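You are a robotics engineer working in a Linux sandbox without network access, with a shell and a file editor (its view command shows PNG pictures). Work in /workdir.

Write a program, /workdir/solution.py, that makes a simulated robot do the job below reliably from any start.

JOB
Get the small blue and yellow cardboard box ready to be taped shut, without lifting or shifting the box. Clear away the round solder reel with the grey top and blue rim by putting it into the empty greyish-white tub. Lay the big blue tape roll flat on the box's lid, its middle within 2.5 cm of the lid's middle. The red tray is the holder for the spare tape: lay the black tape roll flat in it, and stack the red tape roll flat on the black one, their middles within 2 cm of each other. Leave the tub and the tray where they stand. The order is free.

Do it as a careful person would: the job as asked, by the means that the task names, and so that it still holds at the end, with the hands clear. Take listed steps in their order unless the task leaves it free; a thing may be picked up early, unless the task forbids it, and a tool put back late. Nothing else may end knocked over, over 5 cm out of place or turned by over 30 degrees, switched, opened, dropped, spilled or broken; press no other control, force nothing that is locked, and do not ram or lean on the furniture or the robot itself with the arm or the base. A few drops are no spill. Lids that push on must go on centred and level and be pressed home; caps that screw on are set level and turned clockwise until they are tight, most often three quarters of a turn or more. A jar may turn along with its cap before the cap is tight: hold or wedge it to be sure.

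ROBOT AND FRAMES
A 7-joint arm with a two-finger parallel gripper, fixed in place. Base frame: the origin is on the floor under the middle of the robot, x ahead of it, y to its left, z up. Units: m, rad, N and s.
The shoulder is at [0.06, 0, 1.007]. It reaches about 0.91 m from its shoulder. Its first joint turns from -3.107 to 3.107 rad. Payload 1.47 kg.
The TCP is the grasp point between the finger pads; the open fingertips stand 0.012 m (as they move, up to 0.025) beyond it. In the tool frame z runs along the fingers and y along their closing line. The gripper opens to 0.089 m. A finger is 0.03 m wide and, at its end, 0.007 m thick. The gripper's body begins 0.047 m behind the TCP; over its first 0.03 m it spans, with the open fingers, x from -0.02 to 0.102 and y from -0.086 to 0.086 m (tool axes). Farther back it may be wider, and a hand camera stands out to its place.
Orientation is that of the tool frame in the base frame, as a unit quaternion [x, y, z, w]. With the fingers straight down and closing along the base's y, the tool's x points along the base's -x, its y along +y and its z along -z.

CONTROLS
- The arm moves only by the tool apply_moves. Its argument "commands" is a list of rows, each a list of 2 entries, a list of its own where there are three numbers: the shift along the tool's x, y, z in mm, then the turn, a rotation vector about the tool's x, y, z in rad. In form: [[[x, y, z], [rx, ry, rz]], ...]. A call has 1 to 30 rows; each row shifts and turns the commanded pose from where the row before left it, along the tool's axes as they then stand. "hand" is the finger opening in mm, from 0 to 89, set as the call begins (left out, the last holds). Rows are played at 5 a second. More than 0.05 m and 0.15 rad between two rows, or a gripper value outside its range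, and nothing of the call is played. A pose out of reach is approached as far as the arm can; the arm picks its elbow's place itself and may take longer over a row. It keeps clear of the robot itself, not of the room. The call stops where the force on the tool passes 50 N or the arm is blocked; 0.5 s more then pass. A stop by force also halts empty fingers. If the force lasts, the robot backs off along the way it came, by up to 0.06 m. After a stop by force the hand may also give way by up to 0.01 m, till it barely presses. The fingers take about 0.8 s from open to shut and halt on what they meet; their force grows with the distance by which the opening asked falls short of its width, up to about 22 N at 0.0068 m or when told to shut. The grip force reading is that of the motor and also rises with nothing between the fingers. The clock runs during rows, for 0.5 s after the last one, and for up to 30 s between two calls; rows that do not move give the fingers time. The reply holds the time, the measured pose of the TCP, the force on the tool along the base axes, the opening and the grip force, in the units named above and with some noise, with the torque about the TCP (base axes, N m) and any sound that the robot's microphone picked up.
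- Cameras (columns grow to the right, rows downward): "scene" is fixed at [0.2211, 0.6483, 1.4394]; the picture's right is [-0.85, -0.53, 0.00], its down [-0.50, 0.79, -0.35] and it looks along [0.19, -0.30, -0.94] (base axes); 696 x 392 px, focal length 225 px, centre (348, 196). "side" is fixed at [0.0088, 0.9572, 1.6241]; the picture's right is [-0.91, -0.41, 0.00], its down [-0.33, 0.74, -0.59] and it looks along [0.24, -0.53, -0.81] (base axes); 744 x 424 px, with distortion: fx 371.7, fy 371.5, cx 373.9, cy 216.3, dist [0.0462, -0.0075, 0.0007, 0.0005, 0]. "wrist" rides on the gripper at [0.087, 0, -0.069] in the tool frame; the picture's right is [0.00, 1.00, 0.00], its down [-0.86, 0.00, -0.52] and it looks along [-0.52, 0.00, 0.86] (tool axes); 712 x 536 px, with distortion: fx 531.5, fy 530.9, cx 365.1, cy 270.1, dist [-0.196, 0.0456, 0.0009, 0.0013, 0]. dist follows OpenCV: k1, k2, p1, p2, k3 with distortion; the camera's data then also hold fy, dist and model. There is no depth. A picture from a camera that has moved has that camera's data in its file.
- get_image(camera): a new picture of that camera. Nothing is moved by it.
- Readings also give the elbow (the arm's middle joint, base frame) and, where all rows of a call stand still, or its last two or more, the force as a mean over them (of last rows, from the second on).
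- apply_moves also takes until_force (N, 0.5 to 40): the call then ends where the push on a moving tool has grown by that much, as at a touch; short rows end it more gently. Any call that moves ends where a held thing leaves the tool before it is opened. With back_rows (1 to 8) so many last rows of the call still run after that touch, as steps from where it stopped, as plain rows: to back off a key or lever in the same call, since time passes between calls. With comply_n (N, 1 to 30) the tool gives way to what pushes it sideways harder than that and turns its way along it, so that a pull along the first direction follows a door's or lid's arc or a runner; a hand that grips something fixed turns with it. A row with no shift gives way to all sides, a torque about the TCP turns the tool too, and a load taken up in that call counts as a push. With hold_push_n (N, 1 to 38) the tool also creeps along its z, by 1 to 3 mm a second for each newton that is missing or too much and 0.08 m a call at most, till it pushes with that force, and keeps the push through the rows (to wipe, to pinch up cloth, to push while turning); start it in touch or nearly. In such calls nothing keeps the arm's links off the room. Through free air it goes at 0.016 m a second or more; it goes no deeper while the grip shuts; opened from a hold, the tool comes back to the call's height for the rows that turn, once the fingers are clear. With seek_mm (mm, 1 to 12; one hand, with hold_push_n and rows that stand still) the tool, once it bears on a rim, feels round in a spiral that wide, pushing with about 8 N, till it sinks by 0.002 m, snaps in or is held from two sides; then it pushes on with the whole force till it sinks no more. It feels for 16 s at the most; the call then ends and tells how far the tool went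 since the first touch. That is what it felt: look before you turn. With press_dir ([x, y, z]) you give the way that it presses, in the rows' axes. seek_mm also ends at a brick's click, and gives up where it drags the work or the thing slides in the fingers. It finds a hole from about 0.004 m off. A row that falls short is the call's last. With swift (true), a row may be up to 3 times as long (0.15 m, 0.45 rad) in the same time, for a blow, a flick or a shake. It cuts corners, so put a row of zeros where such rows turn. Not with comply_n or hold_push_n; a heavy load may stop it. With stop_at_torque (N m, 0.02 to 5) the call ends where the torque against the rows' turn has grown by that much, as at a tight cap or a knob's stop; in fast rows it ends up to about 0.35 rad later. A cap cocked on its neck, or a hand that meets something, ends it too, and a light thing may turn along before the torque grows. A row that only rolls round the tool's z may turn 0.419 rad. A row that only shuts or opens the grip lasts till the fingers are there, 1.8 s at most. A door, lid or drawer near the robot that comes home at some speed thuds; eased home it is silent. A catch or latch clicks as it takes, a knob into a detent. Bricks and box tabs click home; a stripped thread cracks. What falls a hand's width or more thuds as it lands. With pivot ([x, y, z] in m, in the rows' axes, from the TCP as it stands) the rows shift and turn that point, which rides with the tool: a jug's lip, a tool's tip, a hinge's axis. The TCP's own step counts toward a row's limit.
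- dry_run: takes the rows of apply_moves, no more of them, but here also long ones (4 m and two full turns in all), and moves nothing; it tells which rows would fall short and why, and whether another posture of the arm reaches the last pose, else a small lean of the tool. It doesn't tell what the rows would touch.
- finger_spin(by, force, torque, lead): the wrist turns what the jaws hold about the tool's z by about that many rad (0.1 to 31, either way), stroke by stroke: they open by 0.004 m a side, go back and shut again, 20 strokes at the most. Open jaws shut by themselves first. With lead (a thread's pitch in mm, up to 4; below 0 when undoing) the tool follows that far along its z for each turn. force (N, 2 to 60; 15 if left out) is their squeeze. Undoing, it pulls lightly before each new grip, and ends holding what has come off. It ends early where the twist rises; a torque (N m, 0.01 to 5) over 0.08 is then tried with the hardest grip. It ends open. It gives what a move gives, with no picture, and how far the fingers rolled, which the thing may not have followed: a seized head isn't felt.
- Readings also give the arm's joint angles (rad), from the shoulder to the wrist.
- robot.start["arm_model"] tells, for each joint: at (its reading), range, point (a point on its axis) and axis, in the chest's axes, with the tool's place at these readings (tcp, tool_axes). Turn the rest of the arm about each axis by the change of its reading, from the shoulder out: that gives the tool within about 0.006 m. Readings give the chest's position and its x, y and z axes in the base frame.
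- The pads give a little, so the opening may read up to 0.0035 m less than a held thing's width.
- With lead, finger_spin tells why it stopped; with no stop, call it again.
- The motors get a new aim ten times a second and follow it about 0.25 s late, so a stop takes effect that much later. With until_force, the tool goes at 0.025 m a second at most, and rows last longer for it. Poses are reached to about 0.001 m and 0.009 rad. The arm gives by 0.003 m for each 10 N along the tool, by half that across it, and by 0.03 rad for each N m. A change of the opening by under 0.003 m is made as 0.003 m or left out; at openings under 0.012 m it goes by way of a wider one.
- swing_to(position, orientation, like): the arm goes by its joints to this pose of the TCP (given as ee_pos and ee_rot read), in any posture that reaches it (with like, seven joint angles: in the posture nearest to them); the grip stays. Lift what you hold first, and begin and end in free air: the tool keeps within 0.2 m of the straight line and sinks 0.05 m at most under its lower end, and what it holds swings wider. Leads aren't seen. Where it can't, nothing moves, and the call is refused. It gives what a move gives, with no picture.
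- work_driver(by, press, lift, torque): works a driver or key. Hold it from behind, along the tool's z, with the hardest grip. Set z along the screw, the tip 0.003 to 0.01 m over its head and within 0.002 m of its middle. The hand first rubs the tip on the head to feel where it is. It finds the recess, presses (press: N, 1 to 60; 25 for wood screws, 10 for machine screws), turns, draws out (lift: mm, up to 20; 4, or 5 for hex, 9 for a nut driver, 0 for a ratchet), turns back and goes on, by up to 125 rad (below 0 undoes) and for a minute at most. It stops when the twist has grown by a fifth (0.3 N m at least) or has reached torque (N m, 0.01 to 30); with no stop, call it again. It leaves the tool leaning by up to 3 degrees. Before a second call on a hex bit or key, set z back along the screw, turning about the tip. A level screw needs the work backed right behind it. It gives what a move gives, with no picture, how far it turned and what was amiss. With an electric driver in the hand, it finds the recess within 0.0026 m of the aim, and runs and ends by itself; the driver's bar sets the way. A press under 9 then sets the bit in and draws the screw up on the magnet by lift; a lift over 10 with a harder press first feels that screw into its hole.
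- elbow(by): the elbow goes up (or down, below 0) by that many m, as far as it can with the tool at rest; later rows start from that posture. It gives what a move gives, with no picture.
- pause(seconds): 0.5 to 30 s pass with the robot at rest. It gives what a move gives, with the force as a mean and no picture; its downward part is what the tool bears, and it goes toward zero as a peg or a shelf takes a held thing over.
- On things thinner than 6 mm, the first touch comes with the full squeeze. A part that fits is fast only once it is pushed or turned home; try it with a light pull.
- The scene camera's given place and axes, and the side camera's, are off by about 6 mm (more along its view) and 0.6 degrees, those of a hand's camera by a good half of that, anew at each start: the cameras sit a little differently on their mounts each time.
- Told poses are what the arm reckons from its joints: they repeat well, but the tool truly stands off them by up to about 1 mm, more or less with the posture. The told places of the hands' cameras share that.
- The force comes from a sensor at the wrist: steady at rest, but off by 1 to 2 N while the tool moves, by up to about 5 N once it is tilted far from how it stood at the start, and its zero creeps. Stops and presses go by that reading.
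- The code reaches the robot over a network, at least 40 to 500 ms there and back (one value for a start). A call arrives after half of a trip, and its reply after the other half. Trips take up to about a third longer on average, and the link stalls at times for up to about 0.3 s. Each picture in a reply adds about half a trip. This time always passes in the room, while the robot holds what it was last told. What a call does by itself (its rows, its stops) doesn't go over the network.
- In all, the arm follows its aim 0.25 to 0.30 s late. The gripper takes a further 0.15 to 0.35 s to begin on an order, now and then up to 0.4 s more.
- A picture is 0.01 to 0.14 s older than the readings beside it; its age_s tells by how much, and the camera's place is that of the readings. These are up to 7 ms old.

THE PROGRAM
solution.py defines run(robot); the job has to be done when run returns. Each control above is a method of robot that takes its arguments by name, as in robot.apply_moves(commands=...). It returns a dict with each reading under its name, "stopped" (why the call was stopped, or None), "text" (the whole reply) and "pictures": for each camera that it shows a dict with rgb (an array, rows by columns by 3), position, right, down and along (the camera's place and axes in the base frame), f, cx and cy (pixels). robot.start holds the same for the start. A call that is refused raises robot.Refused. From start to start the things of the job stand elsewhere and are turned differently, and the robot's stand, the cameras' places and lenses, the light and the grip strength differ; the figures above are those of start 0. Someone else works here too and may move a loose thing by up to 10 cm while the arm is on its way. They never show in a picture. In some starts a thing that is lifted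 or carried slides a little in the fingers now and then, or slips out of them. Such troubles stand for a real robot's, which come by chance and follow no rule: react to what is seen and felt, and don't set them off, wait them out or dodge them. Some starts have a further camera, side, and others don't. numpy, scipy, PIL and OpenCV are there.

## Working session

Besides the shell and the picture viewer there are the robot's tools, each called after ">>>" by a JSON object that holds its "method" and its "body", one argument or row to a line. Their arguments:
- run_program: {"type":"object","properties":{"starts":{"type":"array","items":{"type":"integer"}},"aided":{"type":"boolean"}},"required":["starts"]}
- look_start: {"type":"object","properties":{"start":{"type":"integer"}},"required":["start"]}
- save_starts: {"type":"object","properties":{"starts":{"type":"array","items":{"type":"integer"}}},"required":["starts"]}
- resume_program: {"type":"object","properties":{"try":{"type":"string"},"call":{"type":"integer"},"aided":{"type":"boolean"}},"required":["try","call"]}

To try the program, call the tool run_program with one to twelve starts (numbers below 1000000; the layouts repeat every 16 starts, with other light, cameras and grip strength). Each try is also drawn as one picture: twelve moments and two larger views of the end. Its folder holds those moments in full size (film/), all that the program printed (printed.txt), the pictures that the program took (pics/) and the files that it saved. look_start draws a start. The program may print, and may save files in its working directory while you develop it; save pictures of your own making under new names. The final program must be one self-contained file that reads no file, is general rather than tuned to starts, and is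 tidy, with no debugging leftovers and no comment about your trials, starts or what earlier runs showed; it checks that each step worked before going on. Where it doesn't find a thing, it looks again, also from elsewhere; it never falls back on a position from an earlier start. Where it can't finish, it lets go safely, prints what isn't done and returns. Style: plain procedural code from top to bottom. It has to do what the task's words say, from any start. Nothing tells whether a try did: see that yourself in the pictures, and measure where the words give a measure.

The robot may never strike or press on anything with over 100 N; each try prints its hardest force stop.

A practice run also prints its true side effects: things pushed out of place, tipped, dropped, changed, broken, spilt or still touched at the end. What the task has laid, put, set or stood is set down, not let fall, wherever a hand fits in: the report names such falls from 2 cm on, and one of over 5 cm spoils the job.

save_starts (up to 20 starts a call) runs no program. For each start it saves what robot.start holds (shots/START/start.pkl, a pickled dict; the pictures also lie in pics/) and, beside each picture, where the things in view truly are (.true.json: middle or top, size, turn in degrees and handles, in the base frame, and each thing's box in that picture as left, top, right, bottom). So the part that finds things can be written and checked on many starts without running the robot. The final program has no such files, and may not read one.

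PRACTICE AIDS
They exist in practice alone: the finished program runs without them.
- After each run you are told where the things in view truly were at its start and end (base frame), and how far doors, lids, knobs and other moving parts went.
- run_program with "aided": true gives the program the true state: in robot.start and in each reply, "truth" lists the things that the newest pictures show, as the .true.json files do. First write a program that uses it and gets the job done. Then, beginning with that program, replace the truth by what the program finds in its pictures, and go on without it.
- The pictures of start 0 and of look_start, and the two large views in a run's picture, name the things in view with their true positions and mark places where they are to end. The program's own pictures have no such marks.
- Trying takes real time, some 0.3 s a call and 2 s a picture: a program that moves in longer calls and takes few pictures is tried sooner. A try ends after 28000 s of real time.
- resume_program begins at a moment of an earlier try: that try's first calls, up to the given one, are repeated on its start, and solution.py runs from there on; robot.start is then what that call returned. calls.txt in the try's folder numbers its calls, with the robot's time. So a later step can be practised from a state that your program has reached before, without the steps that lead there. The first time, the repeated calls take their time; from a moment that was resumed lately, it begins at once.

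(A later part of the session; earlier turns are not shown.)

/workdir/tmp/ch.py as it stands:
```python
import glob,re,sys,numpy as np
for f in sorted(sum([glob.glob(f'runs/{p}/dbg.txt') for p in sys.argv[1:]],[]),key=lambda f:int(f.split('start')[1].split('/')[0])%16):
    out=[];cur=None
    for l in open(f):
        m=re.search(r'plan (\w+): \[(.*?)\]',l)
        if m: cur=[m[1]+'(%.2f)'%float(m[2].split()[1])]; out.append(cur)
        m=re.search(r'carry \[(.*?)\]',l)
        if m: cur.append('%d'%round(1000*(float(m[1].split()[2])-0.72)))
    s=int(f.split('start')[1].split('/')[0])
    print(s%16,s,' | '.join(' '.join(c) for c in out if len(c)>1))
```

```bash
cd /workdir && sed -n 260,640p main.py
```

```text
    def agreement(height, cell):
        total = 0.0
        for pair in zip(views, views[1:]):
            centre, product = np.mean([gaze_point(view, height) for view in pair], 0), 1.0
            for view in pair:
                pixels = plane_pixels(view, centre, 0.24, cell)[1]
                flat = sample(cv2.GaussianBlur(view['channels'][GREEN], (0, 0), 400 * cell), pixels)
                grain = np.tanh((flat - cv2.GaussianBlur(flat, (0, 0), 2.5)) / 4)
                product = product * grain * cv2.erode(sample(view['free'], pixels), np.ones((7, 7)))
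            total += product.sum()
        return total

    rough = max(np.arange(0.60, 0.88, 0.008), key=lambda height: agreement(height, 0.005))
    return max(rough + np.arange(-8, 9) * 0.001, key=lambda height: agreement(height, 0.002))


def outline(view, look, place, turn):
    """A thing's edges as this camera would see them at a pose."""
    if 'edges' in THINGS[look]:
        return THINGS[look]['edges']
    radius, length, waist, channel = THINGS[look]['drum']
    rims = np.vstack([circle(radius)[:, :3], circle(radius)[:, :3] - length * UP])
    pixels = project(view, place + rims @ turn.T).astype(np.float32)
    hull = cv2.convexHull(pixels, clockwise=True, returnPoints=False)[:, 0]
    corners = rims[np.r_[hull, hull[0]]]
    way = np.r_[0, np.cumsum(np.linalg.norm(np.diff(corners, axis=0), axis=1))]
    points = np.column_stack([np.interp(np.linspace(0, way[-1], 73), way, column) for column in corners.T])
    along = np.diff(points, axis=0)
    points = points[:-1] + along / 2
    points[np.abs(points[:, 2] + length / 2) < 0.44 * length, :2] *= waist / radius
    return np.column_stack([points, along / np.linalg.norm(along, axis=1)[:, None], np.full(72, channel)])


def candidates(view, look, centre, half, turns, count):
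    """The poses on a level plane at which the picture's slopes suit a thing's outline best."""
    cell = 0.0015 if len(turns) == 1 or half < 0.2 else 0.003
    size = int(1.6 * THINGS[look]['radius'] / cell) + 2
    grid, pixels = plane_pixels(view, centre, half + size * cell, cell)
    free = cv2.erode(sample(view['free'], pixels), np.ones((3, 3))) > 0.99
    blur = 0.5 * cell * view['focal'][0] / max(view['place'][2] - centre[2], 0.05)
    ray = centre - view['place']
    flatten = np.eye(3) - np.outer(UP, ray / ray[2])
    outlines = [outline(view, look, centre, turn) for turn in turns]
    scores = np.zeros((len(turns), *free.shape), np.float32)
    for channel in np.unique(outlines[0][:, 6]).astype(int):
        flat = sample(cv2.GaussianBlur(view['channels'][channel], (0, 0), blur), pixels)
        slopes = np.array([cv2.Sobel(flat, cv2.CV_32F, 1 - k, k) / 4 for k in (0, 1)])
        slopes *= free / np.sqrt((slopes ** 2).sum(0) + 15 ** 2)
        for score, turn, every in zip(scores, turns, outlines):
            edges = every[every[:, 6] == channel]
            cells = np.clip(np.round(edges[:, :3] @ turn.T @ flatten / cell).astype(int), -size, size) + size
            bright = np.cross(UP, edges[:, 3:6] @ turn.T @ flatten)
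            bright /= len(every) * np.maximum(np.linalg.norm(bright, axis=1, keepdims=True), 0.5)
            for k in (0, 1):
                kernel = np.zeros((2 * size + 1, 2 * size + 1), np.float32)
                np.add.at(kernel, (cells[:, 1], cells[:, 0]), bright[:, k])
                score += cv2.filter2D(slopes[k], -1, kernel, borderType=cv2.BORDER_CONSTANT)
    scores *= np.abs(grid - centre).max(-1) <= half
    found = []
    while len(found) < count and scores.max() > 0.12:
        index, row, column = np.unravel_index(scores.argmax(), scores.shape)
        found.append((grid[row, column], turns[index]))
        apart = np.linalg.norm(grid - grid[row, column], axis=2)
        scores[index if half < 0.02 else slice(None), apart < 0.009 + half * (half < 0.02)] = 0
    return found


def ring_colours(view, place, turn, radius):
    pixels = project(view, place + circle(radius)[None, :, :3] @ turn.T)
    free = sample(view['free'], pixels)[0] > 0.99
    return sample(view['rgb'], pixels)[0][free] + 1.0 if free.any() else np.ones((1, 3))


def is_grey(colour):
    return np.ptp(colour) < 0.25 * colour.max() + 6


def colour_suits(view, look, place, turn):
    colours = ring_colours(view, place, turn, THINGS[look]['face'])
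    r, g, b = face = np.median(colours, 0)
    if look == 'black':
        core = np.median(ring_colours(view, place, turn, 0.0188), 0)
        return is_grey(face) and core[0] > 1.15 * r and core[0] > 1.05 * core[2]
    if look == 'reel':
        label = np.median(ring_colours(view, place, turn, 0.019), 0)
        return b / r > 1.08 * label[2] / label[0] and np.ptp(label) < 0.3 * label.max() and label[1] > 1.1 * g
    if look == 'tub':
        return is_grey(face)
    if look == 'box':
        return np.mean((colours[:, 2] > 1.25 * colours[:, 0]) | (colours[:, 2] > 245)) > 0.3
    if look.endswith('bottle'):
        shoulder = np.median(ring_colours(view, place - 0.032 * UP, turn, 0.022), 0)
        if not is_grey(shoulder) or shoulder[1] < 1.15 * np.median(view['channels'][GREEN]):
            return False
    return r > 1.2 * max(g, b) if look.startswith(('red', 'tray')) else b > 1.15 * r and b > 1.05 * g


def refine(view, look, place, turn, lift=0.005, tilt=0.0):
    """Fits a thing near a guessed pose. Returns a sighting, or None if the picture does not bear it out."""
    thing = THINGS[look]
    scale = view['focal'][0] / np.linalg.norm(place - view['place'])
    spans = np.maximum(scale * np.array([0.004, 0.003, 0.002, 0.0015, 0.001, 0.0007]), 2)
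    slack = [0.01, 0.01, lift, tilt, tilt, 0.2 * ('cornered' in thing)]
    for stage in (spans,) if 'edges' in thing else (spans[:3], spans[2:]):
        edges = outline(view, look, place, turn)
        place, turn, match, shown = fit(view, edges, place, turn, slack, stage, thing.get('slop', 0.0005))
    if match < (0.75 if tilt else 0.62) or shown < 0.3 or not colour_suits(view, look, place, turn):
        return None
    return {'look': look, 'place': place, 'turn': turn, 'match': match, 'shown': shown, 'view': view}


def tilt_of(seen):
    return np.linalg.norm(seen['turn'][:2, 2])


def middle_of(seen):
    return seen['place'] - THINGS[seen['look']]['height'] / 2 * seen['turn'][:, 2]


def quality(seen):
    return seen['match'] * np.sqrt(seen['shown']) - 0.1 * (tilt_of(seen) > 0.1) if seen else 0.0


def best_of(sightings):
    return max(sightings, key=quality, default=None)


def detect(view, look, bench, near, half, tipped=()):
    """The sightings of a thing in one picture, lying flat or else tipped in one of the given ways."""
    thing, found = THINGS[look], []
    for rest in thing['rests']:
        height = bench + rest + thing['height']
        centre = gaze_point(view, height) if near is None else np.array([near[0], near[1], height])
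        if tipped:
            for place, _ in candidates(view, look, centre, half, tipped, 2):
                found += [refine(view, look, *guess, 0.008, 0.2)
                          for guess in candidates(view, look, place, 0.012, tipped, 6)]
        elif 'cornered' in thing:
            turns = [yaw_matrix(yaw) for yaw in np.linspace(0, np.pi, 24, endpoint=False)]
            found += [refine(view, look, place, turn @ yaw_matrix(extra))
                      for place, turn in candidates(view, look, centre, half, turns, 3) for extra in (0, np.pi / 2)]
        else:
            found += [refine(view, look, *guess) for guess in candidates(view, look, centre, half, [np.eye(3)], 3)]
    return [seen for seen in found if seen]


# ------------------------------------------------------------------ moving the arm

def azimuth(job, place):
    return np.arctan2(place[1] - job['shoulder'][1], place[0] - job['shoulder'][0])


def current_pose(job):
    """The measured pose, with the yaw counted the way the wrist is wound."""
    place = np.array(job['reply']['ee_pos'])
    tool = Rotation.from_quat(job['reply']['ee_rot']).as_matrix()
    wound = azimuth(job, place) - job['reply']['joint angles'][4] - job['reply']['joint angles'][6]
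    yaw = wound + (np.arctan2(tool[0, 1], -tool[1, 1]) - wound + np.pi) % (2 * np.pi) - np.pi
    return np.array([*place, yaw, np.arctan2(tool[2, 0], -tool[2, 2])])


def stretch(job, pose):
    """How far a pose puts the wrist from the shoulder."""
    fingers = orientation(pose)[:, 2]
    wrist = pose[:3] - job['hand length'] * fingers - job['shoulder']
    along = wrist @ fingers
    return np.hypot(along, np.linalg.norm(wrist - along * fingers) - job['wrist offset'])


def within_reach(job, pose):
    return stretch(job, pose) < job['arm length'] - 0.012


def move(job, goal, pace=0.03, **options):
    """Takes the tool straight to a pose, pace metres a row on average. Tells whether it got there."""
    start = current_pose(job)
    count = int(max(np.linalg.norm((goal - start)[:3]) / pace, np.linalg.norm((goal - start)[3:]) / 0.085)) + 1
    shares = np.linspace(0, 1, count + 1)[1:]
    if 'until_force' not in options:
        shares = (1 - np.cos(np.pi * shares)) / 2
    for first in range(0, count, 30):
        place, tool = np.array(job['reply']['ee_pos']), Rotation.from_quat(job['reply']['ee_rot']).as_matrix()
        rows = []
        for share in shares[first:first + 30]:
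            pose = start + share * (goal - start)
            shift, turn = tool.T @ (pose[:3] - place), Rotation.from_matrix(tool.T @ orientation(pose)).as_rotvec()
            shift, turn = shift / max(1, np.linalg.norm(shift) / 0.049), turn / max(1, np.linalg.norm(turn) / 0.149)
            rows.append([(1000 * shift).tolist(), turn.tolist()])
            place, tool = place + tool @ shift, tool @ Rotation.from_rotvec(turn).as_matrix()
        job['reply'] = job['robot'].apply_moves(commands=rows, **options)
        if job['reply']['stopped']:
            return False
    miss = current_pose(job) - goal
    return np.linalg.norm(miss[:3]) < 0.01 and np.linalg.norm(miss[3:]) < 0.06


def set_hand(job, opening):
    """Opens or shuts the fingers and returns the opening at which they came to rest."""
    job['reply'] = job['robot'].apply_moves(commands=[STILL], hand=1000 * opening)
    for _ in range(3):
        before = job['reply']['opening']
        if abs(before - opening) < 0.002:
            break
        job['reply'] = job['robot'].apply_moves(commands=[STILL])
        if abs(job['reply']['opening'] - before) < 0.0005:
            break
    return job['reply']['opening']


def at_least(pose, height):
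    return pose + max(height - pose[2], 0) * RISE


def travel(job, goal):
    """Takes the empty hand to a pose, passing above everything on the bench."""
    height = job['bench'] + SAFE_HEIGHT
    start = current_pose(job)
    if np.linalg.norm((goal - start)[:2]) < 0.015 and np.linalg.norm((goal - start)[3:]) < 0.05:
        return move(job, goal)
    if start[2] < height - 0.005:
        move(job, at_least(start, height))
    start, over = current_pose(job), at_least(goal, height)
    if start[2] < height - 0.02:
        return False
    if not all(within_reach(job, pose) for pose in np.linspace(start, over, 12)[1:]):
        middle = (start + over) / 2
        middle[:2] += 0.2 * (job['shoulder'][:2] - middle[:2])
        move(job, middle)
    return (move(job, over) or move(job, over)) and (goal[2] >= height or move(job, goal))


def restore_posture(job):
    """Swings the arm, high over the bench, back into its first posture if the wrist has turned over."""
    start, joints = job['robot'].start, job['reply']['joint angles']
    if abs(joints[4] - start['joint angles'][4]) > 1.9:
        high = np.array([*start['ee_pos'][:2], job['bench'] + 2 * SAFE_HEIGHT, *current_pose(job)[3:]])
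        move(job, high)
        if current_pose(job)[2] > high[2] - 0.05:
            job['reply'] = job['robot'].swing_to(position=high[:3].tolist(), orientation=list(start['ee_rot']),
                                                 like=list(start['joint angles']))
    print('  posture', joints, job['reply']['joint angles'])  # DEBUG


# ------------------------------------------------------------------ looking

def take_view(job):
    picture = job['robot'].get_image(camera='wrist')['pictures']['wrist']
    return make_view(picture, job['reply']['opening'], job['mount error'])


def camera_pose(job, point, yaw, lean, distance):
    """The tool's pose at which the camera looks at a point from a distance."""
    pose = np.array([0.0, 0.0, 0.0, yaw, lean])
    pose[:3] = point - orientation(pose) @ (CAMERA_AT + distance * CAMERA_AXES[:, 2])
    return pose


def sweep(job, headings, radius, lean):
    """Pictures from high up, along an arc round the robot."""
    headings = np.radians(headings)
    here, pictures = azimuth(job, current_pose(job)), []
    for heading in headings if abs(headings[0] - here) < abs(headings[-1] - here) else headings[::-1]:
        spot = job['shoulder'] + radius * np.array([np.cos(heading), np.sin(heading), 0.0]) + 0.11 * UP
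        travel(job, np.array([*spot, heading, lean]))
        pictures.append(job['robot'].get_image(camera='wrist')['pictures']['wrist'])
    return pictures


def view_for(job, view, look):
    """A standing reel is only a blue patch, so the other coloured things are hidden from the search for it."""
    if look == 'standing reel':
        view = dict(view, free=view['free'].copy())
        for name, seen in job['seen'].items():
            if name not in ('reel', 'tub'):
                hide(view, body_points(name, seen['place'], seen['turn'], 0.002))
    return view


def search(job, view, name, near=None, half=0.38, thorough=True):
    """The sightings of a thing in one picture. What may have fallen is also looked for tipped and tumbled."""
    found = detect(view, name, job['bench'], near, half)
    fallen = [(name, tipped_turns(0.3, 0.6, 0.9))] * (name in GRIPS)
    if name == 'reel':
        fallen += [('upturned reel', []), ('upturned reel', tipped_turns(0.3, 0.6, 0.9)),
                   ('standing reel', tipped_turns(1.2, np.pi / 2))]
    for look, turns in fallen:
        if thorough and not any(seen['match'] > 0.8 for seen in found):
            found += detect(view_for(job, view, look), look, job['bench'], near, half, turns)
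    return found


def note_sightings(job, views, names, thorough):
    """Keeps for each thing the sighting that the pictures bear out best; returns those that none shows."""
    missing = []
    for name in names:
        each = [best_of(search(job, view, name, thorough=thorough)) for view in views]
        good = [seen for seen in each if quality(seen) > 0.55]
        if good:
            job['seen'][name] = max(good, key=lambda seen: quality(seen) + sum(
                quality(other) for other in good if np.linalg.norm(other['place'] - seen['place']) < 0.03))
        else:
            missing.append(name)
    return missing


def survey(job, names):
    """Looks over the bench for some things, from further places while any is missing."""
    set_hand(job, WIDE_OPEN)
    for headings, radius, lean in (((15, 40, 65, 90), 0.56, CAMERA_DOWN), ((0, 28, 52, 78, 104), 0.70, 0.65),
                                   ((-10, 12, 32, 54, 76, 98, 120), 0.45, 0.50)):
        pictures = sweep(job, headings, radius, lean)
        first = 'mount error' not in job
        if first:
            job['mount error'] = find_mount_error(pictures, job['reply']['opening'])
        views = [make_view(picture, job['reply']['opening'], job['mount error']) for picture in pictures]
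        if first:
            job['bench'] = find_bench_height(views)
        names = note_sightings(job, views, names, thorough=not first)
        if not names:
            break
    for name in names:
        job['seen'].pop(name, None)


def sight(job, view, name):
    """Looks for a thing in a close picture, where it was last seen and round about, and keeps what is found.
    One picture leaves open which way a thing is tipped, so the picture before has a say."""
    last = job['seen'][name]
    found = refine(view_for(job, view, last['look']), last['look'], last['place'], last['turn'])
    if found is None or found['match'] < 0.85:
        options = [found] * bool(found) + search(job, view, name, last['place'], 0.15)
        found = max(options, default=None, key=lambda seen: quality(seen) + 0.3 * quality(
            refine(last.get('view', view), seen['look'], seen['place'], seen['turn'])))
    if found:
        job['seen'][name] = found
    print(f'  sight {name}:', found and (found['look'][:4], found['place'].round(4), found['turn'][:, 2].round(2), round(found['match'], 2), round(found['shown'], 2)))  # DEBUG
    return found


def locate(job, name):
    """Finds a thing with the empty hand: from above its last place, from higher up, then anywhere on the bench."""
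    for distance, lean in ((0.28, 0.3), (0.40, CAMERA_DOWN), (None, None), (0.28, 0.45)):
        if distance is None:
            survey(job, [name])
        elif name in job['seen']:
            place = job['seen'][name]['place']
            heading = azimuth(job, place)
            poses = [camera_pose(job, place, heading, more, distance) for more in np.arange(lean, 0.9, 0.08)]
            pose = next((pose for pose in poses if within_reach(job, pose)), poses[-1])
            travel(job, at_least(pose, job['bench'] + SAFE_HEIGHT))
            found = sight(job, take_view(job), name)
            if found and found['shown'] > 0.6:
                return True
    return False


def update_neighbours(job, name):
    """A falling thing may have pushed others: the picture that showed it tells where they are now."""
    seen = job['seen'][name]
    for other, last in job['seen'].items():
        if other != name and np.linalg.norm((last['place'] - seen['place'])[:2]) < 0.2:
            found = best_of(detect(seen['view'], last['look'], job['bench'], last['place'], 0.06))
            if quality(found) > 0.75:
                job['seen'][other] = found


def settle_bench_height(job):
    """A close look at the tray tells the bench's height better than the survey does."""
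    if locate(job, 'tray'):
        job['bench'] = job['seen']['tray']['place'][2] - THINGS['tray']['height']


# ------------------------------------------------------------------ planning

def obstacles(job, without):
    """What stands on the bench, as upright cylinders (x, y, radius, top)."""
    rows = [(0.0, 0.0, 0.0, 0.0)]
    for name, seen in job['seen'].items():
        if name in without:
            continue
        middle, body = middle_of(seen), body_points(name, seen['place'], seen['turn'])
```

```bash
cd /workdir && sed -n 640,1030p main.py
```

```text
        middle, body = middle_of(seen), body_points(name, seen['place'], seen['turn'])
        rim = body[:len(body) // 2:2] if 'cornered' in THINGS[name] else []
        rows += [(x, y, 0.003, z) for x, y, z in rim]
        if name != 'tray':
            rows.append((*middle[:2], THINGS[name]['radius'], body[:, 2].max()))
            rows += [(*(0.75 * point + 0.25 * middle)[:2], 0.011, point[2]) for point in rim[::2]]
    return np.array(rows)


def clearance(cylinders, pose, points):
    """The least distance between the cylinders and points that ride with the tool."""
    points = pose[:3] + points @ orientation(pose).T
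    beside = np.linalg.norm(points[:, None, :2] - cylinders[:, :2], axis=2) - cylinders[:, 2]
    above = points[:, None, 2] - cylinders[:, 3]
    return (np.hypot(np.maximum(beside, 0), np.maximum(above, 0)) + np.minimum(np.maximum(beside, above), 0)).min()


def crowding(cylinders, pose, points):
    """A cost for coming near the cylinders, and a steep one for touching them."""
    gap = clearance(cylinders, pose, points)
    return (max(0.03 - gap, 0) / 0.01) ** 2 + 3000 * max(-gap, 0)


def lies_on(job, upper, lower):
    if upper not in job['seen'] or lower not in job['seen']:
        return False
    apart = job['seen'][upper]['place'] - job['seen'][lower]['place']
    return np.linalg.norm(apart[:2]) < THINGS[lower]['radius'] + 0.01 and apart[2] > 0.008


def grasp_pose(job, name, yaw, lean, side):
    """The tool's pose for gripping a thing where it was last seen. A tipped one is taken just below its middle,
    but the fingertips stay over the tray's rim, or they would pinch its wall too."""
    grip, seen = GRIPS[name], job['seen'][name]
    pose = np.array([0.0, 0.0, 0.0, yaw, lean])
    tool, body = orientation(pose), body_points(name, seen['place'], seen['turn'])
    tips = middle_of(seen) - 0.006 * UP if tilt_of(seen) > 0.15 else seen['place'] - grip['bite'] * UP
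    rim = job['seen']['tray']['place'][2] if lies_on(job, name, 'tray') else 0.0
    tips[2] = max(tips[2], max(body[:, 2].min() + 0.003, rim + 0.002) + 0.015 * np.sin(lean))
    pose[:3] = tips - side * grip['aside'] * tool[:, 1] - tip_length(grip['width']) * tool[:, 2]
    return pose


def hold_of(name, seen, tcp, tool):
    """A thing's pose in the tool frame."""
    return {'name': name, 'look': seen['look'], 'place': tool.T @ (seen['place'] - tcp), 'turn': tool.T @ seen['turn']}


def level_lean(hold):
    """The lean at which a held thing lies level."""
    return np.arctan2(hold['turn'][0, 2], -hold['turn'][2, 2])


def release_pose(job, hold, target, yaw, lean):
    """The tool's pose at which a held thing rests on its target. The fingers do not fit into the tub beside
    the reel, so there they stop just over the rim with the reel hanging inside."""
    pose = np.array([0.0, 0.0, 0.0, yaw, lean])
    tool, goal = orientation(pose), job['seen'][target]['place']
    body = body_points(hold['name'], tool @ hold['place'], tool @ hold['turn'])
    pose[:2] = (goal - body.mean(0))[:2]
    if target == 'tub':
        pose[2] = goal[2] + 0.001 - (hand_points(GRIPS[hold['name']]['width']) @ tool[2]).min()
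    else:
        pose[2] = (job['bench'] + TRAY_FLOOR if target == 'tray' else goal[2]) - body[:, 2].min()
    return pose


def can_work_at(job, pose):
    return within_reach(job, pose) and within_reach(job, at_least(pose, job['bench'] + SAFE_HEIGHT))


def cramping(job, pose):
    """A cost for poses that fold the wrist up close to the robot's body."""
    return 20 * max(0.30 - stretch(job, at_least(pose, job['bench'] + SAFE_HEIGHT)), 0)


def plan_release(job, hold, target, yaw_now):
    """The cost, heading and lean of the best pose for setting a held thing down, as level as the reach allows."""
    name, level = hold['name'], level_lean(hold)
    cylinders = obstacles(job, (name, target, 'tray' if target == 'black' else None))
    hand, heading = hand_points(GRIPS[name]['approach']), azimuth(job, job['seen'][target]['place'])
    options = [(np.inf, heading, 0.0)]
    for turn in np.radians(np.arange(-120, 121, 15)):
        for lean in np.arange(np.clip(level, -0.1, 0.65), 0.7, 0.1):
            pose = release_pose(job, hold, target, heading + turn, lean)
            if can_work_at(job, pose):
                cost = 0.4 * abs(turn) + 0.1 * abs(pose[3] - yaw_now) + 15 * min(abs(lean - level), 0.5)
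                options.append((cost + crowding(cylinders, pose, hand) + cramping(job, pose), pose[3], lean))
                break
    return min(options)


def plan_grasp(job, name, target):
    """The heading, lean and side for a grip that is in reach and clear of the neighbours at both ends."""
    seen, grip = job['seen'][name], GRIPS[name]
    cylinders = obstacles(job, (name, 'box' if name == 'reel' and lies_on(job, name, 'box') else None))
    heading = azimuth(job, seen['place'])
    pads = [(x, y, tip_length(grip['width'])) for x in np.linspace(-0.015, 0.015, 5)
            for y in np.outer((-0.5, 0.5), np.linspace(grip['width'] + 0.004, grip['approach'], 3)).flat]
    hand = np.vstack([hand_points(grip['approach']), pads])
    options = []
    for side in (-1, 1) if grip['aside'] else (0,):
        for lean in np.arange(0.0, 0.66, 0.05):
            for turn in np.radians(np.arange(-140, 141, 10)):
                pose = grasp_pose(job, name, heading + turn, lean, side)
                if can_work_at(job, pose):
                    cost = 0.4 * abs(turn) + (3 + 2 * abs(turn)) * lean + crowding(cylinders, pose, hand)
                    cost += 30 * abs(orientation(pose)[:, 1] @ seen['turn'][:, 2]) + cramping(job, pose)
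                    cost += sum(8 * np.cos(pose[3] - failed[3]) ** 2 for failed in job['failed grips']
                                if np.linalg.norm((failed - pose)[:2]) < 0.02 + 2 * grip['aside'])
                    options.append((cost, pose[3], lean, side))
    best, releases = (np.inf, None), {}
    for cost, yaw, lean, side in sorted(options):
        if cost >= best[0]:
            break
        pose = grasp_pose(job, name, yaw, lean, side)
        hold = hold_of(name, seen, pose[:3], orientation(pose))
        key = round(level_lean(hold) / 0.05), side
        if key not in releases:
            releases[key] = plan_release(job, hold, target, yaw)[0]
        if cost + releases[key] < best[0]:
            best = (cost + releases[key], (yaw, lean, side))
    return best[1]


def routes(first, last):
    """The straight way between two poses and ways with one bend, each with how far it swerves."""
    way = last - first
    length = np.linalg.norm(way[:2])
    found = [(0.0, [first, last])]
    for swerve in (0.0, 0.03, -0.03, 0.06, -0.06, 0.09, -0.09):
        if abs(swerve) < 0.45 * length:
            aside = swerve / length * np.cross(UP, way[:3])
            found += [(abs(swerve), [first, first + np.r_[share * way[:3] + aside, turned * way[3:]], last])
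                      for share in (0.5, 0.25) for turned in (share, 0, 1)]
    return found


def plan_carry(job, hold, start, goal):
    """Waypoints for a low way from above one pose to above another that keeps hand and load off everything."""
    cylinders = obstacles(job, (hold['name'], 'tray'))
    body = body_points(hold['name'], hold['place'], hold['turn'])
    points = np.vstack([hand_points(GRIPS[hold['name']]['width']), body])
    hang = -min((body @ orientation(pose)[2]).min() for pose in (start, goal))
    best = (np.inf, [at_least(pose, job['bench'] + SAFE_HEIGHT) for pose in (start, goal)])
    for height in np.arange(CARRY_HEIGHT, 0.19, 0.015):
        first, last = (at_least(pose, job['bench'] + hang + height) for pose in (start, goal))
        first_gap = clearance(cylinders, first, points)
        for swerve, route in routes(first, last):
            poses = np.vstack([np.linspace(a, b, 20) for a, b in zip(route, route[1:])])
            cost = height + 0.1 * swerve
            if cost < best[0] and all(within_reach(job, pose) for pose in poses[1:]):
                wanted = np.clip(first_gap + 0.15 * np.linalg.norm((poses - first)[:, :2], axis=1), 0.004, 0.013)
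                cost += 20 * max(0, *(wanted - [clearance(cylinders, pose, points) for pose in poses]))
                if cost < best[0]:
                    best = (cost, route)
    return best[1]


# ------------------------------------------------------------------ picking up and setting down

def holding(job, name):
    return abs(job['reply']['opening'] - GRIPS[name]['width']) < 0.006


def see_hold(job, view, hold):
    """Updates how a thing sits in the fingers, and hides it from further searches in that picture."""
    name, look = hold['name'], hold['look']
    place, turn = view['tcp'] + view['tool'] @ hold['place'], view['tool'] @ hold['turn']
    found = refine(view, look, place, turn, 0.01, 0.05)
    if found is None or found['match'] < 0.8:
        slid = [refine(view, look, place + view['tool'] @ (x, 0, z),
                       Rotation.from_rotvec(tilt * view['tool'][:, 1]).as_matrix() @ turn, 0.01, 0.1)
                for x in (-0.008, 0, 0.008) for z in (0, 0.007) for tilt in (-0.4, -0.2, 0, 0.2, 0.4)]
        found = max([found] + slid, key=lambda seen: seen['match'] if seen else 0)
    if found:
        hold.update(hold_of(name, found, view['tcp'], view['tool']))
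        place, turn = found['place'], found['turn']
    print(f'  hold {name}:', hold['place'].round(4), hold['turn'][:, 2].round(2), found and (round(found['match'], 2), round(found['shown'], 2)), job['reply']['opening'])  # DEBUG
    hide(view, body_points(name, place, turn, 0.002))


def as_expected(seen, expected, tolerance):
    return (np.linalg.norm(middle_of(seen) - middle_of(expected)) < tolerance
            and abs(seen['turn'][:, 2] @ expected['turn'][:, 2]) > 0.98)


def pick_up(job, name, target):
    """Grips a thing and returns how it sits in the fingers, or None with the hand open and raised."""
    grip = GRIPS[name]
    for _ in range(4):
        plan, expected = plan_grasp(job, name, target), job['seen'][name]
        if plan is None:
            return None
        print(f'  plan {name}:', np.round(plan, 2), 'clear', round(clearance(obstacles(job, (name,)), grasp_pose(job, name, *plan), hand_points(grip['approach'])), 3))  # DEBUG
        depth = grip['bite'] + THINGS[name]['radius'] * tilt_of(expected)
        set_hand(job, WIDE_OPEN)
        if not travel(job, grasp_pose(job, name, *plan) + (depth + 0.05) * RISE):
            return None
        set_hand(job, grip['approach'])
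        if not sight(job, take_view(job), name):
            return None
        if as_expected(job['seen'][name], expected, 0.008):
            break
    else:
        return None
    pose, expected = grasp_pose(job, name, *plan), job['seen'][name]
    move(job, pose + (depth + 0.03) * RISE)
    arrived = move(job, pose, pace=0.004, until_force=4)
    view = take_view(job)
    sight(job, view, name)
    still_there = as_expected(job['seen'][name], expected, 0.005)
    if arrived and still_there:
        set_hand(job, 0.0)
        if holding(job, name):
            hold = hold_of(name, job['seen'][name], view['tcp'], view['tool'])
            hold['place'][1] = plan[2] * grip['aside']
            hold['origin'] = pose
            return hold
        set_hand(job, grip['approach'])
    print('  grip failed', arrived, still_there and 1, job['reply']['opening'], job['reply']['stopped'])  # DEBUG
    if still_there:
        job['failed grips'].append(pose)
    move(job, at_least(current_pose(job), job['bench'] + SAFE_HEIGHT))
    return None


def carry(job, hold, goal):
    """Carries the load to above a pose. Tells whether it is still in the fingers there."""
    for pose in plan_carry(job, hold, current_pose(job), goal):
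        print('  carry', pose.round(3))  # DEBUG
        if not move(job, pose, pace=0.02) and (job['reply']['stopped'] or not move(job, pose, pace=0.02)):
            return False
    return holding(job, hold['name'])


def note_let_go(job, hold, highest):
    """Notes where to look for a thing that has left the hand."""
    here = current_pose(job)
    place = np.minimum(here[:3] + orientation(here) @ hold['place'], [np.inf, np.inf, highest])
    job['seen'][hold['name']] = {'look': hold['name'], 'place': place, 'turn': np.eye(3)}
    job['hold'] = None


def lower_and_let_go(job, hold, pose, overshoot):
    """Lowers the load until it touches, opens the fingers a little and draws the hand up."""
    name = hold['name']
    if move(job, pose + 0.006 * RISE, pace=0.004, until_force=4):
        move(job, pose - overshoot * RISE, pace=0.001, until_force=3)
    print('  lowered', ((current_pose(job) - pose)[:3] * 1000).round(1), job['reply']['contact_force'], job['reply']['opening'], job['reply']['stopped'])  # DEBUG
    if not holding(job, name):
        return
    here = current_pose(job)
    if here[2] > pose[2] + 0.008 and overshoot == 0:
        return
    set_hand(job, GRIPS[name]['width'] + (0.016 if GRIPS[name]['aside'] else 0.009))
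    note_let_go(job, hold, np.inf)
    job['fallen'].discard(name)
    move(job, here + 0.04 * RISE, pace=0.008)


def bring(job, hold, target):
    """Carries a held thing to its target, looks at both from just above, and sets it down."""
    height = 0.04
    for attempt in range(4):
        cost, yaw, lean = plan_release(job, hold, target, current_pose(job)[3])
        expected, level = job['seen'][target], level_lean(hold)
        back = (0.015 + 0.055 * lean) * np.array([np.cos(yaw), np.sin(yaw), 0, 0, 0])
        if cost == np.inf or not carry(job, hold, release_pose(job, hold, target, yaw, lean) - back + height * RISE):
            return
        view = take_view(job)
        see_hold(job, view, hold)
        found = sight(job, view, target)
        still_there = found and as_expected(found, expected, 0.015)
        if not still_there and not (found and found['match'] > 0.8):
            job['seen'][target] = expected
            height += 0.04
        elif still_there and (abs(level_lean(hold) - level) < 0.06 or attempt):
            pose = release_pose(job, hold, target, yaw, lean)
            move(job, at_least(pose, current_pose(job)[2]), pace=0.01)
            if holding(job, hold['name']) and is_ready(job, target):
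                lower_and_let_go(job, hold, pose, 0.0 if target == 'tub' else 0.008)
            return


def free_hand(job):
    """Ends with an empty hand: what is still held goes back where it came from, what fell is looked for below."""
    hold = job['hold']
    if hold:
        move(job, current_pose(job) + 0.03 * RISE)
        if holding(job, hold['name']):
            carry(job, hold, hold['origin'] + 0.04 * RISE)
        if holding(job, hold['name']):
            here = current_pose(job)
            lower_and_let_go(job, hold, here + (hold['origin'] - here)[2] * RISE, 0.008)
            job['failed grips'].append(hold['origin'])
    if job['hold']:
        print(f"The {NAMES[hold['name']]} slipped out of the fingers.")
        print('  at', current_pose(job).round(3), job['reply']['opening'])  # DEBUG
        note_let_go(job, hold, job['bench'] + THINGS[hold['name']]['height'])
        job['fallen'].add(hold['name'])
    move(job, at_least(current_pose(job), job['bench'] + SAFE_HEIGHT))
    set_hand(job, WIDE_OPEN)
    restore_posture(job)


# ------------------------------------------------------------------ the job

def lies_right(job, name, target):
    """Whether the last sightings show a thing where it belongs."""
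    seen, goal = job['seen'][name], job['seen'][target]
    off = (middle_of(seen) - goal['place']) @ goal['turn']
    if target == 'tub':
        return np.linalg.norm(off[:2]) < 0.025 and off[2] < -0.015
    rest = job['bench'] + TRAY_FLOOR if target == 'tray' else goal['place'][2]
    flat = tilt_of(seen) < 0.1 and abs(seen['place'][2] - THINGS[name]['height'] - rest) < 0.007
    if target == 'tray':
        return flat and np.abs(off[:2]).max() < 0.028
    return flat and np.linalg.norm(off[:2]) < {'black': 0.012, 'box': 0.015}[target]


def is_done(job, name, target):
    return 'view' in job['seen'].get(name, {}) and target in job['seen'] and lies_right(job, name, target)


def is_ready(job, target):
    """Whether a target can take its thing: the black tape has to be in the tray, and the lid has to be clear."""
    if target == 'black':
        return is_done(job, 'black', 'tray')
    return target != 'box' or not lies_on(job, 'reel', 'box')


def do_step(job, name, target):
    """Moves one thing to its target until a look shows it there. Tells whether it had to be handled."""
    handled = False
    if name == 'black' and is_done(job, 'red', name):
        return handled
    for tries_left in range(5, -1, -1):
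        if not is_ready(job, target) or (target not in job['seen'] and not locate(job, target)):
            break
        if handled or 'view' not in job['seen'].get(name, {}) or lies_right(job, name, target):
            if not locate(job, name):
                break
        if name in job['fallen']:
            update_neighbours(job, name)
        to_set_anew = name in job['fallen'] and target in ('black', 'box')
        if (is_done(job, name, target) and not to_set_anew) or not tries_left:
            break
        job['hold'], handled = pick_up(job, name, target), True
        if job['hold']:
            bring(job, job['hold'], target)
        free_hand(job)
    return handled


def do_job(job):
    """Goes through the steps until a whole round finds nothing left to handle."""
    survey(job, [name for name in THINGS if not name.endswith(' reel')])
    print('mount', job['mount error'].round(4), 'bench', round(job['bench'], 4), {k: v['place'].round(3).tolist() for k, v in job['seen'].items()})  # DEBUG
    settle_bench_height(job)
    for _ in range(3):
        if not any([do_step(job, name, target) for name, target in STEPS]):
            break


def begin(robot):
    model = robot.start['arm_model']
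    joints = np.array(model['point']) + robot.start['chest position']
    fingers = np.array(model['tool_axes'])[:, 2]
    hand = np.array(model['tcp']) + robot.start['chest position'] - joints[5]
    return {'robot': robot, 'reply': robot.start, 'shoulder': joints[1],
            'arm length': np.linalg.norm(joints[3] - joints[1]) + np.linalg.norm(joints[5] - joints[3]),
            'hand length': hand @ fingers, 'wrist offset': np.linalg.norm(np.cross(hand, fingers)),
            'bench': robot.start['ee_pos'][2] - SAFE_HEIGHT,
            'seen': {}, 'hold': None, 'fallen': set(), 'failed grips': []}


def run(robot):
    job = begin(robot)
    for work in (do_job, free_hand):
        try:
            work(job)
        except robot.Refused as refusal:
            print('The robot refused a call:', refusal)
    for name, target in STEPS:
        print('Done:' if is_done(job, name, target) else 'NOT done:', NAMES[name], PLACES[target])
```

```bash
cd /workdir && ls runs | tail -15; cat dv.sh; cat mk.sh; cat dev.py
```

```text
021_start68
021_start69
021_start70
021_start73
021_start74
021_start75
021_start76
022_start107
022_start78
022_start81
022_start84
022_start88
022_start90
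022_start91
022_start97
#!/bin/bash
# dv.sh run from to
grep -v "  carry\|mount\|posture" runs/$1/dbg.txt | sed -n "${2:-1},${3:-60}p" | sed 's/\[0., 0., 1.\]/up/; s/  */ /g; s/[()]//g; s/stopped in row [0-9]*: the force on the tool changed by as much as was asked/TOUCH/' | cut -c1-130
#!/bin/bash
D=${1:-'{}'}
(cat main.py; sed "s/__DROP__/$D/" dev.py) > solution.py
python -c "import ast;ast.parse(open('solution.py').read())"


DROP = __DROP__
_run, _begin, _carry = run, begin, carry
_S = {'job': None, 'carry': None, 'dropped': {}, 'truth': {}}
def begin(robot):
    _S['job'] = _begin(robot); return _S['job']
def carry(job, hold, goal):
    _S['carry'] = (hold['name'], current_pose(job), goal)
    try: return _carry(job, hold, goal)
    finally: _S['carry'] = None
def run(robot):
    import builtins, traceback
    global print
    f = open('dbg.txt', 'w'); fj = open('joints.txt', 'w'); n = [0]; t = [0]
    rng = np.random.default_rng(int(robot.start['pictures']['wrist']['rgb'].sum()))
    share = {k: rng.uniform(*v) for k, v in DROP.items()}
    def raw(k, **a):
        r = getattr(robot, k)(**a); n[0] += 1; t[0] = r.get('t', t[0]); builtins.print(n[0], np.round(r.get('joint angles', []), 2).tolist(), np.round(current_pose({**_S['job'], 'reply': r}), 2).tolist() if 'ee_pos' in r and 'joint angles' in r else '', file=fj); fj.flush(); return r
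    class P:
        start = robot.start; Refused = robot.Refused
        def __getattr__(s, k):
            def call(**a):
                c = _S['carry']
                if k == 'apply_moves' and c and c[0] in share and c[0] not in _S['dropped']:
                    rep = _S['job']['reply']; p = np.array(rep['ee_pos']); R = Rotation.from_quat(rep['ee_rot']).as_matrix()
                    total = np.linalg.norm((c[2] - c[1])[:2]); want = share[c[0]]
                    for i, (sh, tu) in enumerate(a['commands']):
                        q = p + R @ np.array(sh) / 1000
                        prog = lambda x: np.linalg.norm(x[:2] - c[1][:2]) - want if want > 0 else -want - np.linalg.norm(x[:2] - c[2][:2])
                        if prog(q) > 0 and np.linalg.norm((q - p)[:2]) > 0.001:
                            u = np.clip(-prog(p) / (prog(q) - prog(p) + 1e-9), 0, 1)
                            rows = a['commands'][:i] + [[(np.array(sh) * u).tolist(), (np.array(tu) * u).tolist()]]
                            raw('apply_moves', commands=rows)
                            raw('apply_moves', commands=[STILL, STILL], hand=min(89, 1000 * rep['opening'] + 14))
                            r = dict(raw('apply_moves', commands=[STILL], hand=0)); r['stopped'] = 'dropped on purpose'
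                            _S['dropped'][c[0]] = True
                            return r
                        p, R = q, R @ Rotation.from_rotvec(tu).as_matrix()
                r = raw(k, **a)
                if r.get('stopped') and 'as much as was asked' not in r['stopped'] or 'sound' in r['text'] or 'heard' in r['text'] or 'short' in r['text']:
                    builtins.print(f'[{n[0]} {t[0]}] !!', str(r.get('stopped'))[:60], r.get('contact_force'), r.get('opening'), [l[:100] for l in r['text'].split('\n') if 'sound' in l or 'heard' in l or 'short' in l], file=f)
                return r
            return call
    def print(*a):
        builtins.print(f'[{n[0]} {t[0]}]', *[str(x).replace('array', '')[:400].split('; the commanded')[0] for x in a], file=f); f.flush()
        if str(a[0]).startswith(('NOT', 'The')): builtins.print(*a[:2] if a[0].startswith('NOT') else a[:1])
    np.set_printoptions(suppress=True, legacy='1.25')
    try: _run(P())
    except Exception: builtins.print(traceback.format_exc(), file=f); f.flush(); raise
```

```bash
cd /workdir && ./dv.sh 022_start91 1 90; ls runs/022_start91; python tmp/ch.py '022_*'
```

```text
[11 29.4] sight tray: 'tray', [0.2375, 0.3634, 0.7374], up, 1.0, 1.0
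[11 29.4] plan black: [1.9 0.05 0. ] clear 0.027
[16 36.5] sight black: 'blac', [0.5449, 0.372 , 0.739 ], up, 1.0, 0.48
[16 36.5] plan black: [1.18 0.05 0. ] clear 0.027
[22 44.6] sight black: 'blac', [0.5442, 0.3717, 0.7395], up, 1.0, 1.0
[25 48.6] sight black: 'blac', [0.5443, 0.3722, 0.7391], up, 1.0, 1.0
[31 58.6] hold black: [0.001 0. 0.0061] [ 0.05 -0. -1. ] 1.0, 1.0 0.0607
[31 58.6] sight tray: 'tray', [0.2379, 0.3641, 0.737 ], up, 1.0, 0.61
[34 64.5] lowered [ 0.6 -0.3 0.2] [0.3, 0.1, 0.1] 0.0607 TOUCH
[40 71.7] sight black: 'blac', [0.2388, 0.3638, 0.7435], up, 1.0, 1.0
[40 71.7] plan red: [0.28 0. 0. ] clear 0.024
[45 78.5] sight red: 'red', [0.4293, 0.3824, 0.7388], up, 0.97, 1.0
[48 82.5] sight red: 'red', [0.4299, 0.3828, 0.739 ], up, 0.94, 1.0
[54 91.1] hold red: [0.0005 0. 0.0068] [ 0. -0. -1.] 0.99, 0.88 0.062
[54 91.1] sight black: 'blac', [0.2389, 0.3637, 0.743 ], up, 1.0, 0.62
[57 96.9] lowered [-0.7 0.5 -0.3] [0.0, 0.0, 0.0] 0.062 TOUCH
[63 104.2] sight red: 'red', [0.2373, 0.3635, 0.7618], up, 0.9, 1.0
[63 104.2] plan reel: [1.15 0.35 0. ] clear 0.019
[68 109.7] sight reel: 'reel', [0.2831, 0.4939, 0.774 ], up, 0.99, 1.0
[71 113.2] sight reel: 'reel', [0.2831, 0.4941, 0.7739], up, 0.95, 1.0
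[75 119.2] !! stopped in row 7: the held thing left the tool; the commande [-0.8, -1.0, -0.6] 0.0 []
[76 120.3] The solder reel slipped out of the fingers.
[76 120.3] at [0.214 0.559 0.844 1.276 0.351] 0.0
[80 124.2] sight reel: 'reel', [0.2619, 0.5201, 0.7741], up, 0.98, 1.0
[80 124.2] plan reel: [1.2 0.35 0. ] clear 0.017
[85 129.8] sight reel: 'reel', [0.2618, 0.5208, 0.7736], up, 0.98, 1.0
[88 133.3] sight reel: 'reel', [0.2619, 0.5209, 0.7738], up, 0.96, 1.0
[92 139.1] !! stopped in row 6: the held thing left the tool; the commande [-0.2, -1.5, 0.0] 0.0 []
[93 140.1] The solder reel slipped out of the fingers.
[93 140.1] at [0.202 0.575 0.844 1.301 0.346] 0.0
[97 143.7] sight reel: 'reel', [0.2442, 0.5456, 0.7561], [-0.53, 0.55, 0.65], 0.96, 1.0
[97 143.7] plan reel: [2.29 0. 0. ] clear 0.001
[102 156.2] sight reel: 'reel', [0.2455, 0.5464, 0.7562], [-0.53, 0.55, 0.65], 0.96, 1.0
[105 160.9] sight reel: 'reel', [0.2453, 0.5466, 0.7566], [-0.53, 0.55, 0.65], 0.89, 0.89
[110 168.6] hold reel: [ 0.0104 -0.0001 0.0074] [ 0.76 -0.03 -0.65] 0.98, 0.65 0.056
[110 168.6] sight tub: 'tub', [0.0537, 0.7787, 0.7794], up, 0.98, 0.7
[113 175.0] lowered [ 0.4 0.1 -0.2] [-1.1, -3.2, -2.1] 0.056 None
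[119 181.8] sight reel: 'reel', [0.0548, 0.7752, 0.747 ], up, 0.89, 1.0
[119 181.8] plan blue: [ 1.56 0. -1. ] clear 0.057
[124 188.8] sight blue: 'blue', [0.0678, 0.5853, 0.7501], up, 0.98, 0.9
[127 193.0] sight blue: 'blue', [0.0683, 0.586 , 0.7501], up, 0.93, 0.67
[132 200.0] hold blue: [-0.0005 -0.0349 0.0033] [ 0.01 -0. -1. ] 0.91, 0.59 0.024
[132 200.0] sight box: 'box', [0.2845, 0.4897, 0.7487], up, 0.92, 0.48
[135 205.9] lowered [ 1.1 -0.6 0.5] [0.2, -0.3, 1.0] 0.0235 TOUCH
[141 213.5] sight blue: 'blue', [0.2852, 0.4881, 0.7806], up, 0.91, 1.0
[143 215.2] sight red: 'red', [0.2377, 0.3634, 0.7619], up, 0.9, 1.0
[145 219.0] sight reel: 'reel', [0.0542, 0.7755, 0.7476], up, 0.88, 1.0
[147 222.4] sight blue: 'blue', [0.2851, 0.4885, 0.7806], up, 0.92, 1.0
[149 224.1] Done: black tape into the tray
[149 224.1] Done: red tape onto the black tape
[149 224.1] Done: solder reel into the tub
[149 224.1] Done: blue roll onto the box
calls.txt
dbg.txt
film
film.png
joints.txt
pics
printed.txt
solution.py
1 97 black(0.00) 69 69 | red(0.20) 67 77 86 | reel(0.00) 113 125 | blue(0.00) 77 88 99
1 81 black(0.00) 71 71 | red(0.20) 72 81 90 | reel(0.00) 114 125 | blue(0.00) 78 91 104
4 84 black(0.25) 71 71 71 | red(0.00) 69 87 | reel(0.45) 80 127 | blue(0.00) 76 102
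8 88 black(0.65) 65 65 | red(0.00) 63 82 | reel(0.00) 76 120 | reel(0.00) 83 123 | blue(0.00) 71 95
10 90 black(0.00) 70 70 | red(0.10) 70 79 88 | reel(0.00) 83 125 | blue(0.00) 77 100
11 91 black(0.05) 69 69 69 | red(0.00) 70 79 89 | reel(0.35) 82 126 | reel(0.35) 82 126 | reel(0.00) 89 127 | blue(0.00) 77 102
11 107 black(0.05) 70 70 70 | red(0.05) 70 89 | reel(0.35) 81 127 | reel(0.35) 82 127 | blue(0.00) 77 100
14 78 black(0.05) 71 71 71 | red(0.00) 71 89 | reel(0.10) 83 127 | blue(0.00) 77 101
```

```bash
cd /workdir && for d in runs/*/; do if [ -f $d/dbg.txt ]; then if grep -q "slipped" $d/dbg.txt; then s=$(basename $d); n=${s##*start}; echo "$s L$((n%16)) drop=$(grep -h '^DROP' $d/solution.py | cut -c1-30) :: $(grep -B3 -A1 'slipped' $d/dbg.txt | grep -E 'slipped|  at' | sed 's/The //; s/ slipped out of the fingers.//; s/  */ /g' | tr '\n' ' ' | cut -c1-260)"; fi; fi; done | grep "drop=DROP = {} \|drop= "
```

```text
015_start72 L8 drop=DROP = {} :: [39 72.5] black tape [39 72.5] at [0.436 0.328 0.79 1.415 0.153] 0.0348 
021_start68 L4 drop=DROP = {} :: [95 172.4] solder reel [95 172.4] at [0.349 0.558 0.833 1.092 0.453] 0.0 
021_start75 L11 drop=DROP = {} :: [23 48.8] black tape [23 48.8] at [0.602 0.441 0.882 0.16 0.054] 0.0 
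022_start107 L11 drop=DROP = {} :: [69 117.2] solder reel [69 117.2] at [0.152 0.626 0.857 1.395 0.345] 0.0 
022_start88 L8 drop=DROP = {} :: [68 110.3] solder reel [68 110.3] at [ 0.197 0.567 0.858 1.313 -0. ] 0.0 
022_start91 L11 drop=DROP = {} :: [76 120.3] solder reel [76 120.3] at [0.214 0.559 0.844 1.276 0.351] 0.0 [93 140.1] solder reel [93 140.1] at [0.202 0.575 0.844 1.301 0.346] 0.0 
```

```bash
cd /workdir && for d in runs/*/; do if [ -f $d/dbg.txt ] && grep -q '^DROP = {}$' $d/solution.py; then s=$(basename $d); n=${s##*start}; echo "L$((n%16)) $s $(grep 'plan reel' $d/dbg.txt | head -1| sed 's/.*plan reel: //; s/  */ /g') slips=$(grep -c 'slipped' $d/dbg.txt) $(grep 'hold reel' $d/dbg.txt | head -1 | sed 's/.*hold reel: //; s/  */ /g' | cut -c1-60)"; fi; done | sort -V
```

```text
L0 015_start64 [0.93 0.45 0. ] clear 0.017 slips=0 [ 0.0015 -0.0001 0.0163] [ 0.4 0.01 -0.92] (0.92, 0.83) 0.05
L1 021_start65 [1.3 0. 0. ] clear 0.02 slips=0 [-0.0009 0.0001 0.0142] [ 0. 0. -1.] (0.85, 0.81) 0.0566
L1 022_start81 [1.3 0. 0. ] clear 0.02 slips=0 [-0.0002 0.0001 0.0139] [ 0. -0. -1.] (0.84, 0.81) 0.0564
L1 022_start97 [1.3 0. 0. ] clear 0.026 slips=0 [-0.0005 -0.0001 0.015 ] [-0. 0.01 -1. ] (0.86, 0.81) 0.056
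L2 021_start66 [1.09 0.25 0. ] clear 0.022 slips=0 [0.0022 0. 0.0144] [ 0.25 -0. -0.97] (0.91, 0.81) 0.0568
L3 021_start67 [1.06 0.25 0. ] clear 0.022 slips=0 [ 0.003 -0.0002 0.0148] [ 0.25 0. -0.97] (0.92, 0.83) 0.0563
L4 011_start52  slips=0 
L4 021_start68 [1.1 0.45 0. ] clear 0.017 slips=1 [ 0.0031 -0. 0.0143] [ 0.44 0.01 -0.9 ] (0.92, 0.81) 0.0559
L4 022_start84 [1.09 0.45 0. ] clear 0.013 slips=0 [ 0.0032 -0.0001 0.0152] [ 0.44 0. -0.9 ] (0.88, 0.83) 0.056
L5 014_start53 [1.03 0.35 0. ] clear 0.02 slips=0 [0.0023 0. 0.0157] [ 0.35 0. -0.94] (0.91, 0.85) 0.0564
L5 021_start69 [1.04 0.35 0. ] clear 0.022 slips=0 [ 0.0017 -0.0001 0.0158] [ 0.34 -0. -0.94] (0.91, 0.85) 0.05
L6 014_start54 [0.95 0. 0. ] clear 0.026 slips=0 [-0.0007 0. 0.0149] [ 0. -0. -1.] (0.92, 0.81) 0.056
L6 021_start70 [0.95 0. 0. ] clear 0.021 slips=0 [-0.0002 0. 0.0149] [-0. 0. -1.] (0.87, 0.81) 0.056
L7 014_start55 [1.06 0. 0. ] clear 0.024 slips=0 [0.0006 0. 0.0151] [-0.01 0. -1. ] (0.94, 0.85) 0.0565
L7 015_start71 [1.06 0. 0. ] clear 0.023 slips=0 [ 0.0005 -0. 0.015 ] [-0. -0.01 -1. ] (0.91, 0.81) 0.0564
L8 014_start56 [0.97 0. 0. ] clear 0.024 slips=0 [-0.0004 0. 0.0144] [ 0.01 -0. -1. ] (0.93, 0.8) 0.056
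L8 015_start72 [0.96 0. 0. ] clear 0.023 slips=1 [-0.0004 -0.0001 0.015 ] [ 0.01 -0. -1. ] (0.92, 0.83) 0.056
L8 022_start88 [0.96 0. 0. ] clear 0.025 slips=1 [0.0131 0.0002 0.0049] [ 0.79 0.03 -0.61] (0.97, 0.72) 0.056
L9 014_start57 [1.02 0. 0. ] clear 0.026 slips=0 [-0.0003 0. 0.0135] [-0.01 0.01 -1. ] (0.93, 0.8) 0.0559
L9 021_start73 [1.01 0. 0. ] clear 0.025 slips=0 [-0.0006 -0. 0.0164] [-0. -0. -1.] (0.89, 0.85) 0.0561
L10 014_start58 [1.04 0. 0. ] clear 0.024 slips=0 [0.0006 0.0001 0.0139] [ 0.01 0. -1. ] (0.9, 0.81) 0.0565
L10 021_start74 [1.04 0. 0. ] clear 0.028 slips=0 [-0.0002 -0.0002 0.0149] [-0. -0. -1.] (0.93, 0.85) 0.0564
L10 022_start90 [1.04 0. 0. ] clear 0.024 slips=0 [-0.0002 0. 0.014 ] [ 0. 0. -1.] (0.94, 0.81) 0.0564
L11 014_start59 [1.15 0.35 0. ] clear 0.02 slips=0 [ 0.0025 -0.0002 0.0147] [ 0.34 0. -0.94] (0.89, 0.83) 0.056
L11 021_start75 [1.15 0.35 0. ] clear 0.017 slips=1 [0.0023 0.0001 0.0139] [ 0.34 0. -0.94] (0.85, 0.85) 0.0568
L11 022_start91 [1.15 0.35 0. ] clear 0.019 slips=2 [ 0.0104 -0.0001 0.0074] [ 0.76 -0.03 -0.65] (0.98, 0.65) 0.
L11 022_start107 [1.15 0.35 0. ] clear 0.018 slips=1 [0.0029 0. 0.0154] [ 0.34 -0. -0.94] (0.89, 0.81) 0.0559
L12 014_start60 [1.04 0.15 0. ] clear 0.023 slips=0 [0.001 0. 0.0145] [ 0.14 -0. -0.99] (0.9, 0.81) 0.0564
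L12 021_start76 [1.04 0.15 0. ] clear 0.024 slips=0 [0.0015 0. 0.0145] [ 0.15 0. -0.99] (0.89, 0.81) 0.0564
L13 015_start61 [1.1 0.3 0. ] clear 0.015 slips=0 [ 0.0031 -0. 0.0147] [ 0.29 0. -0.96] (0.91, 0.83) 0.0569
L14 015_start62 [1.03 0.1 0. ] clear 0.025 slips=0 [0.0014 0. 0.0156] [ 0.1 -0.01 -0.99] (0.89, 0.81) 0.0563
L14 022_start78 [1.04 0.1 0. ] clear 0.025 slips=0 [ 0.0015 -0.0001 0.0139] [ 0.1 0. -1. ] (0.9, 0.81) 0.0563
L15 015_start63 [0.93 0.15 0. ] clear 0.022 slips=0 [0.0015 0.0001 0.0142] [ 0.14 0. -0.99] (0.9, 0.81) 0.056
```

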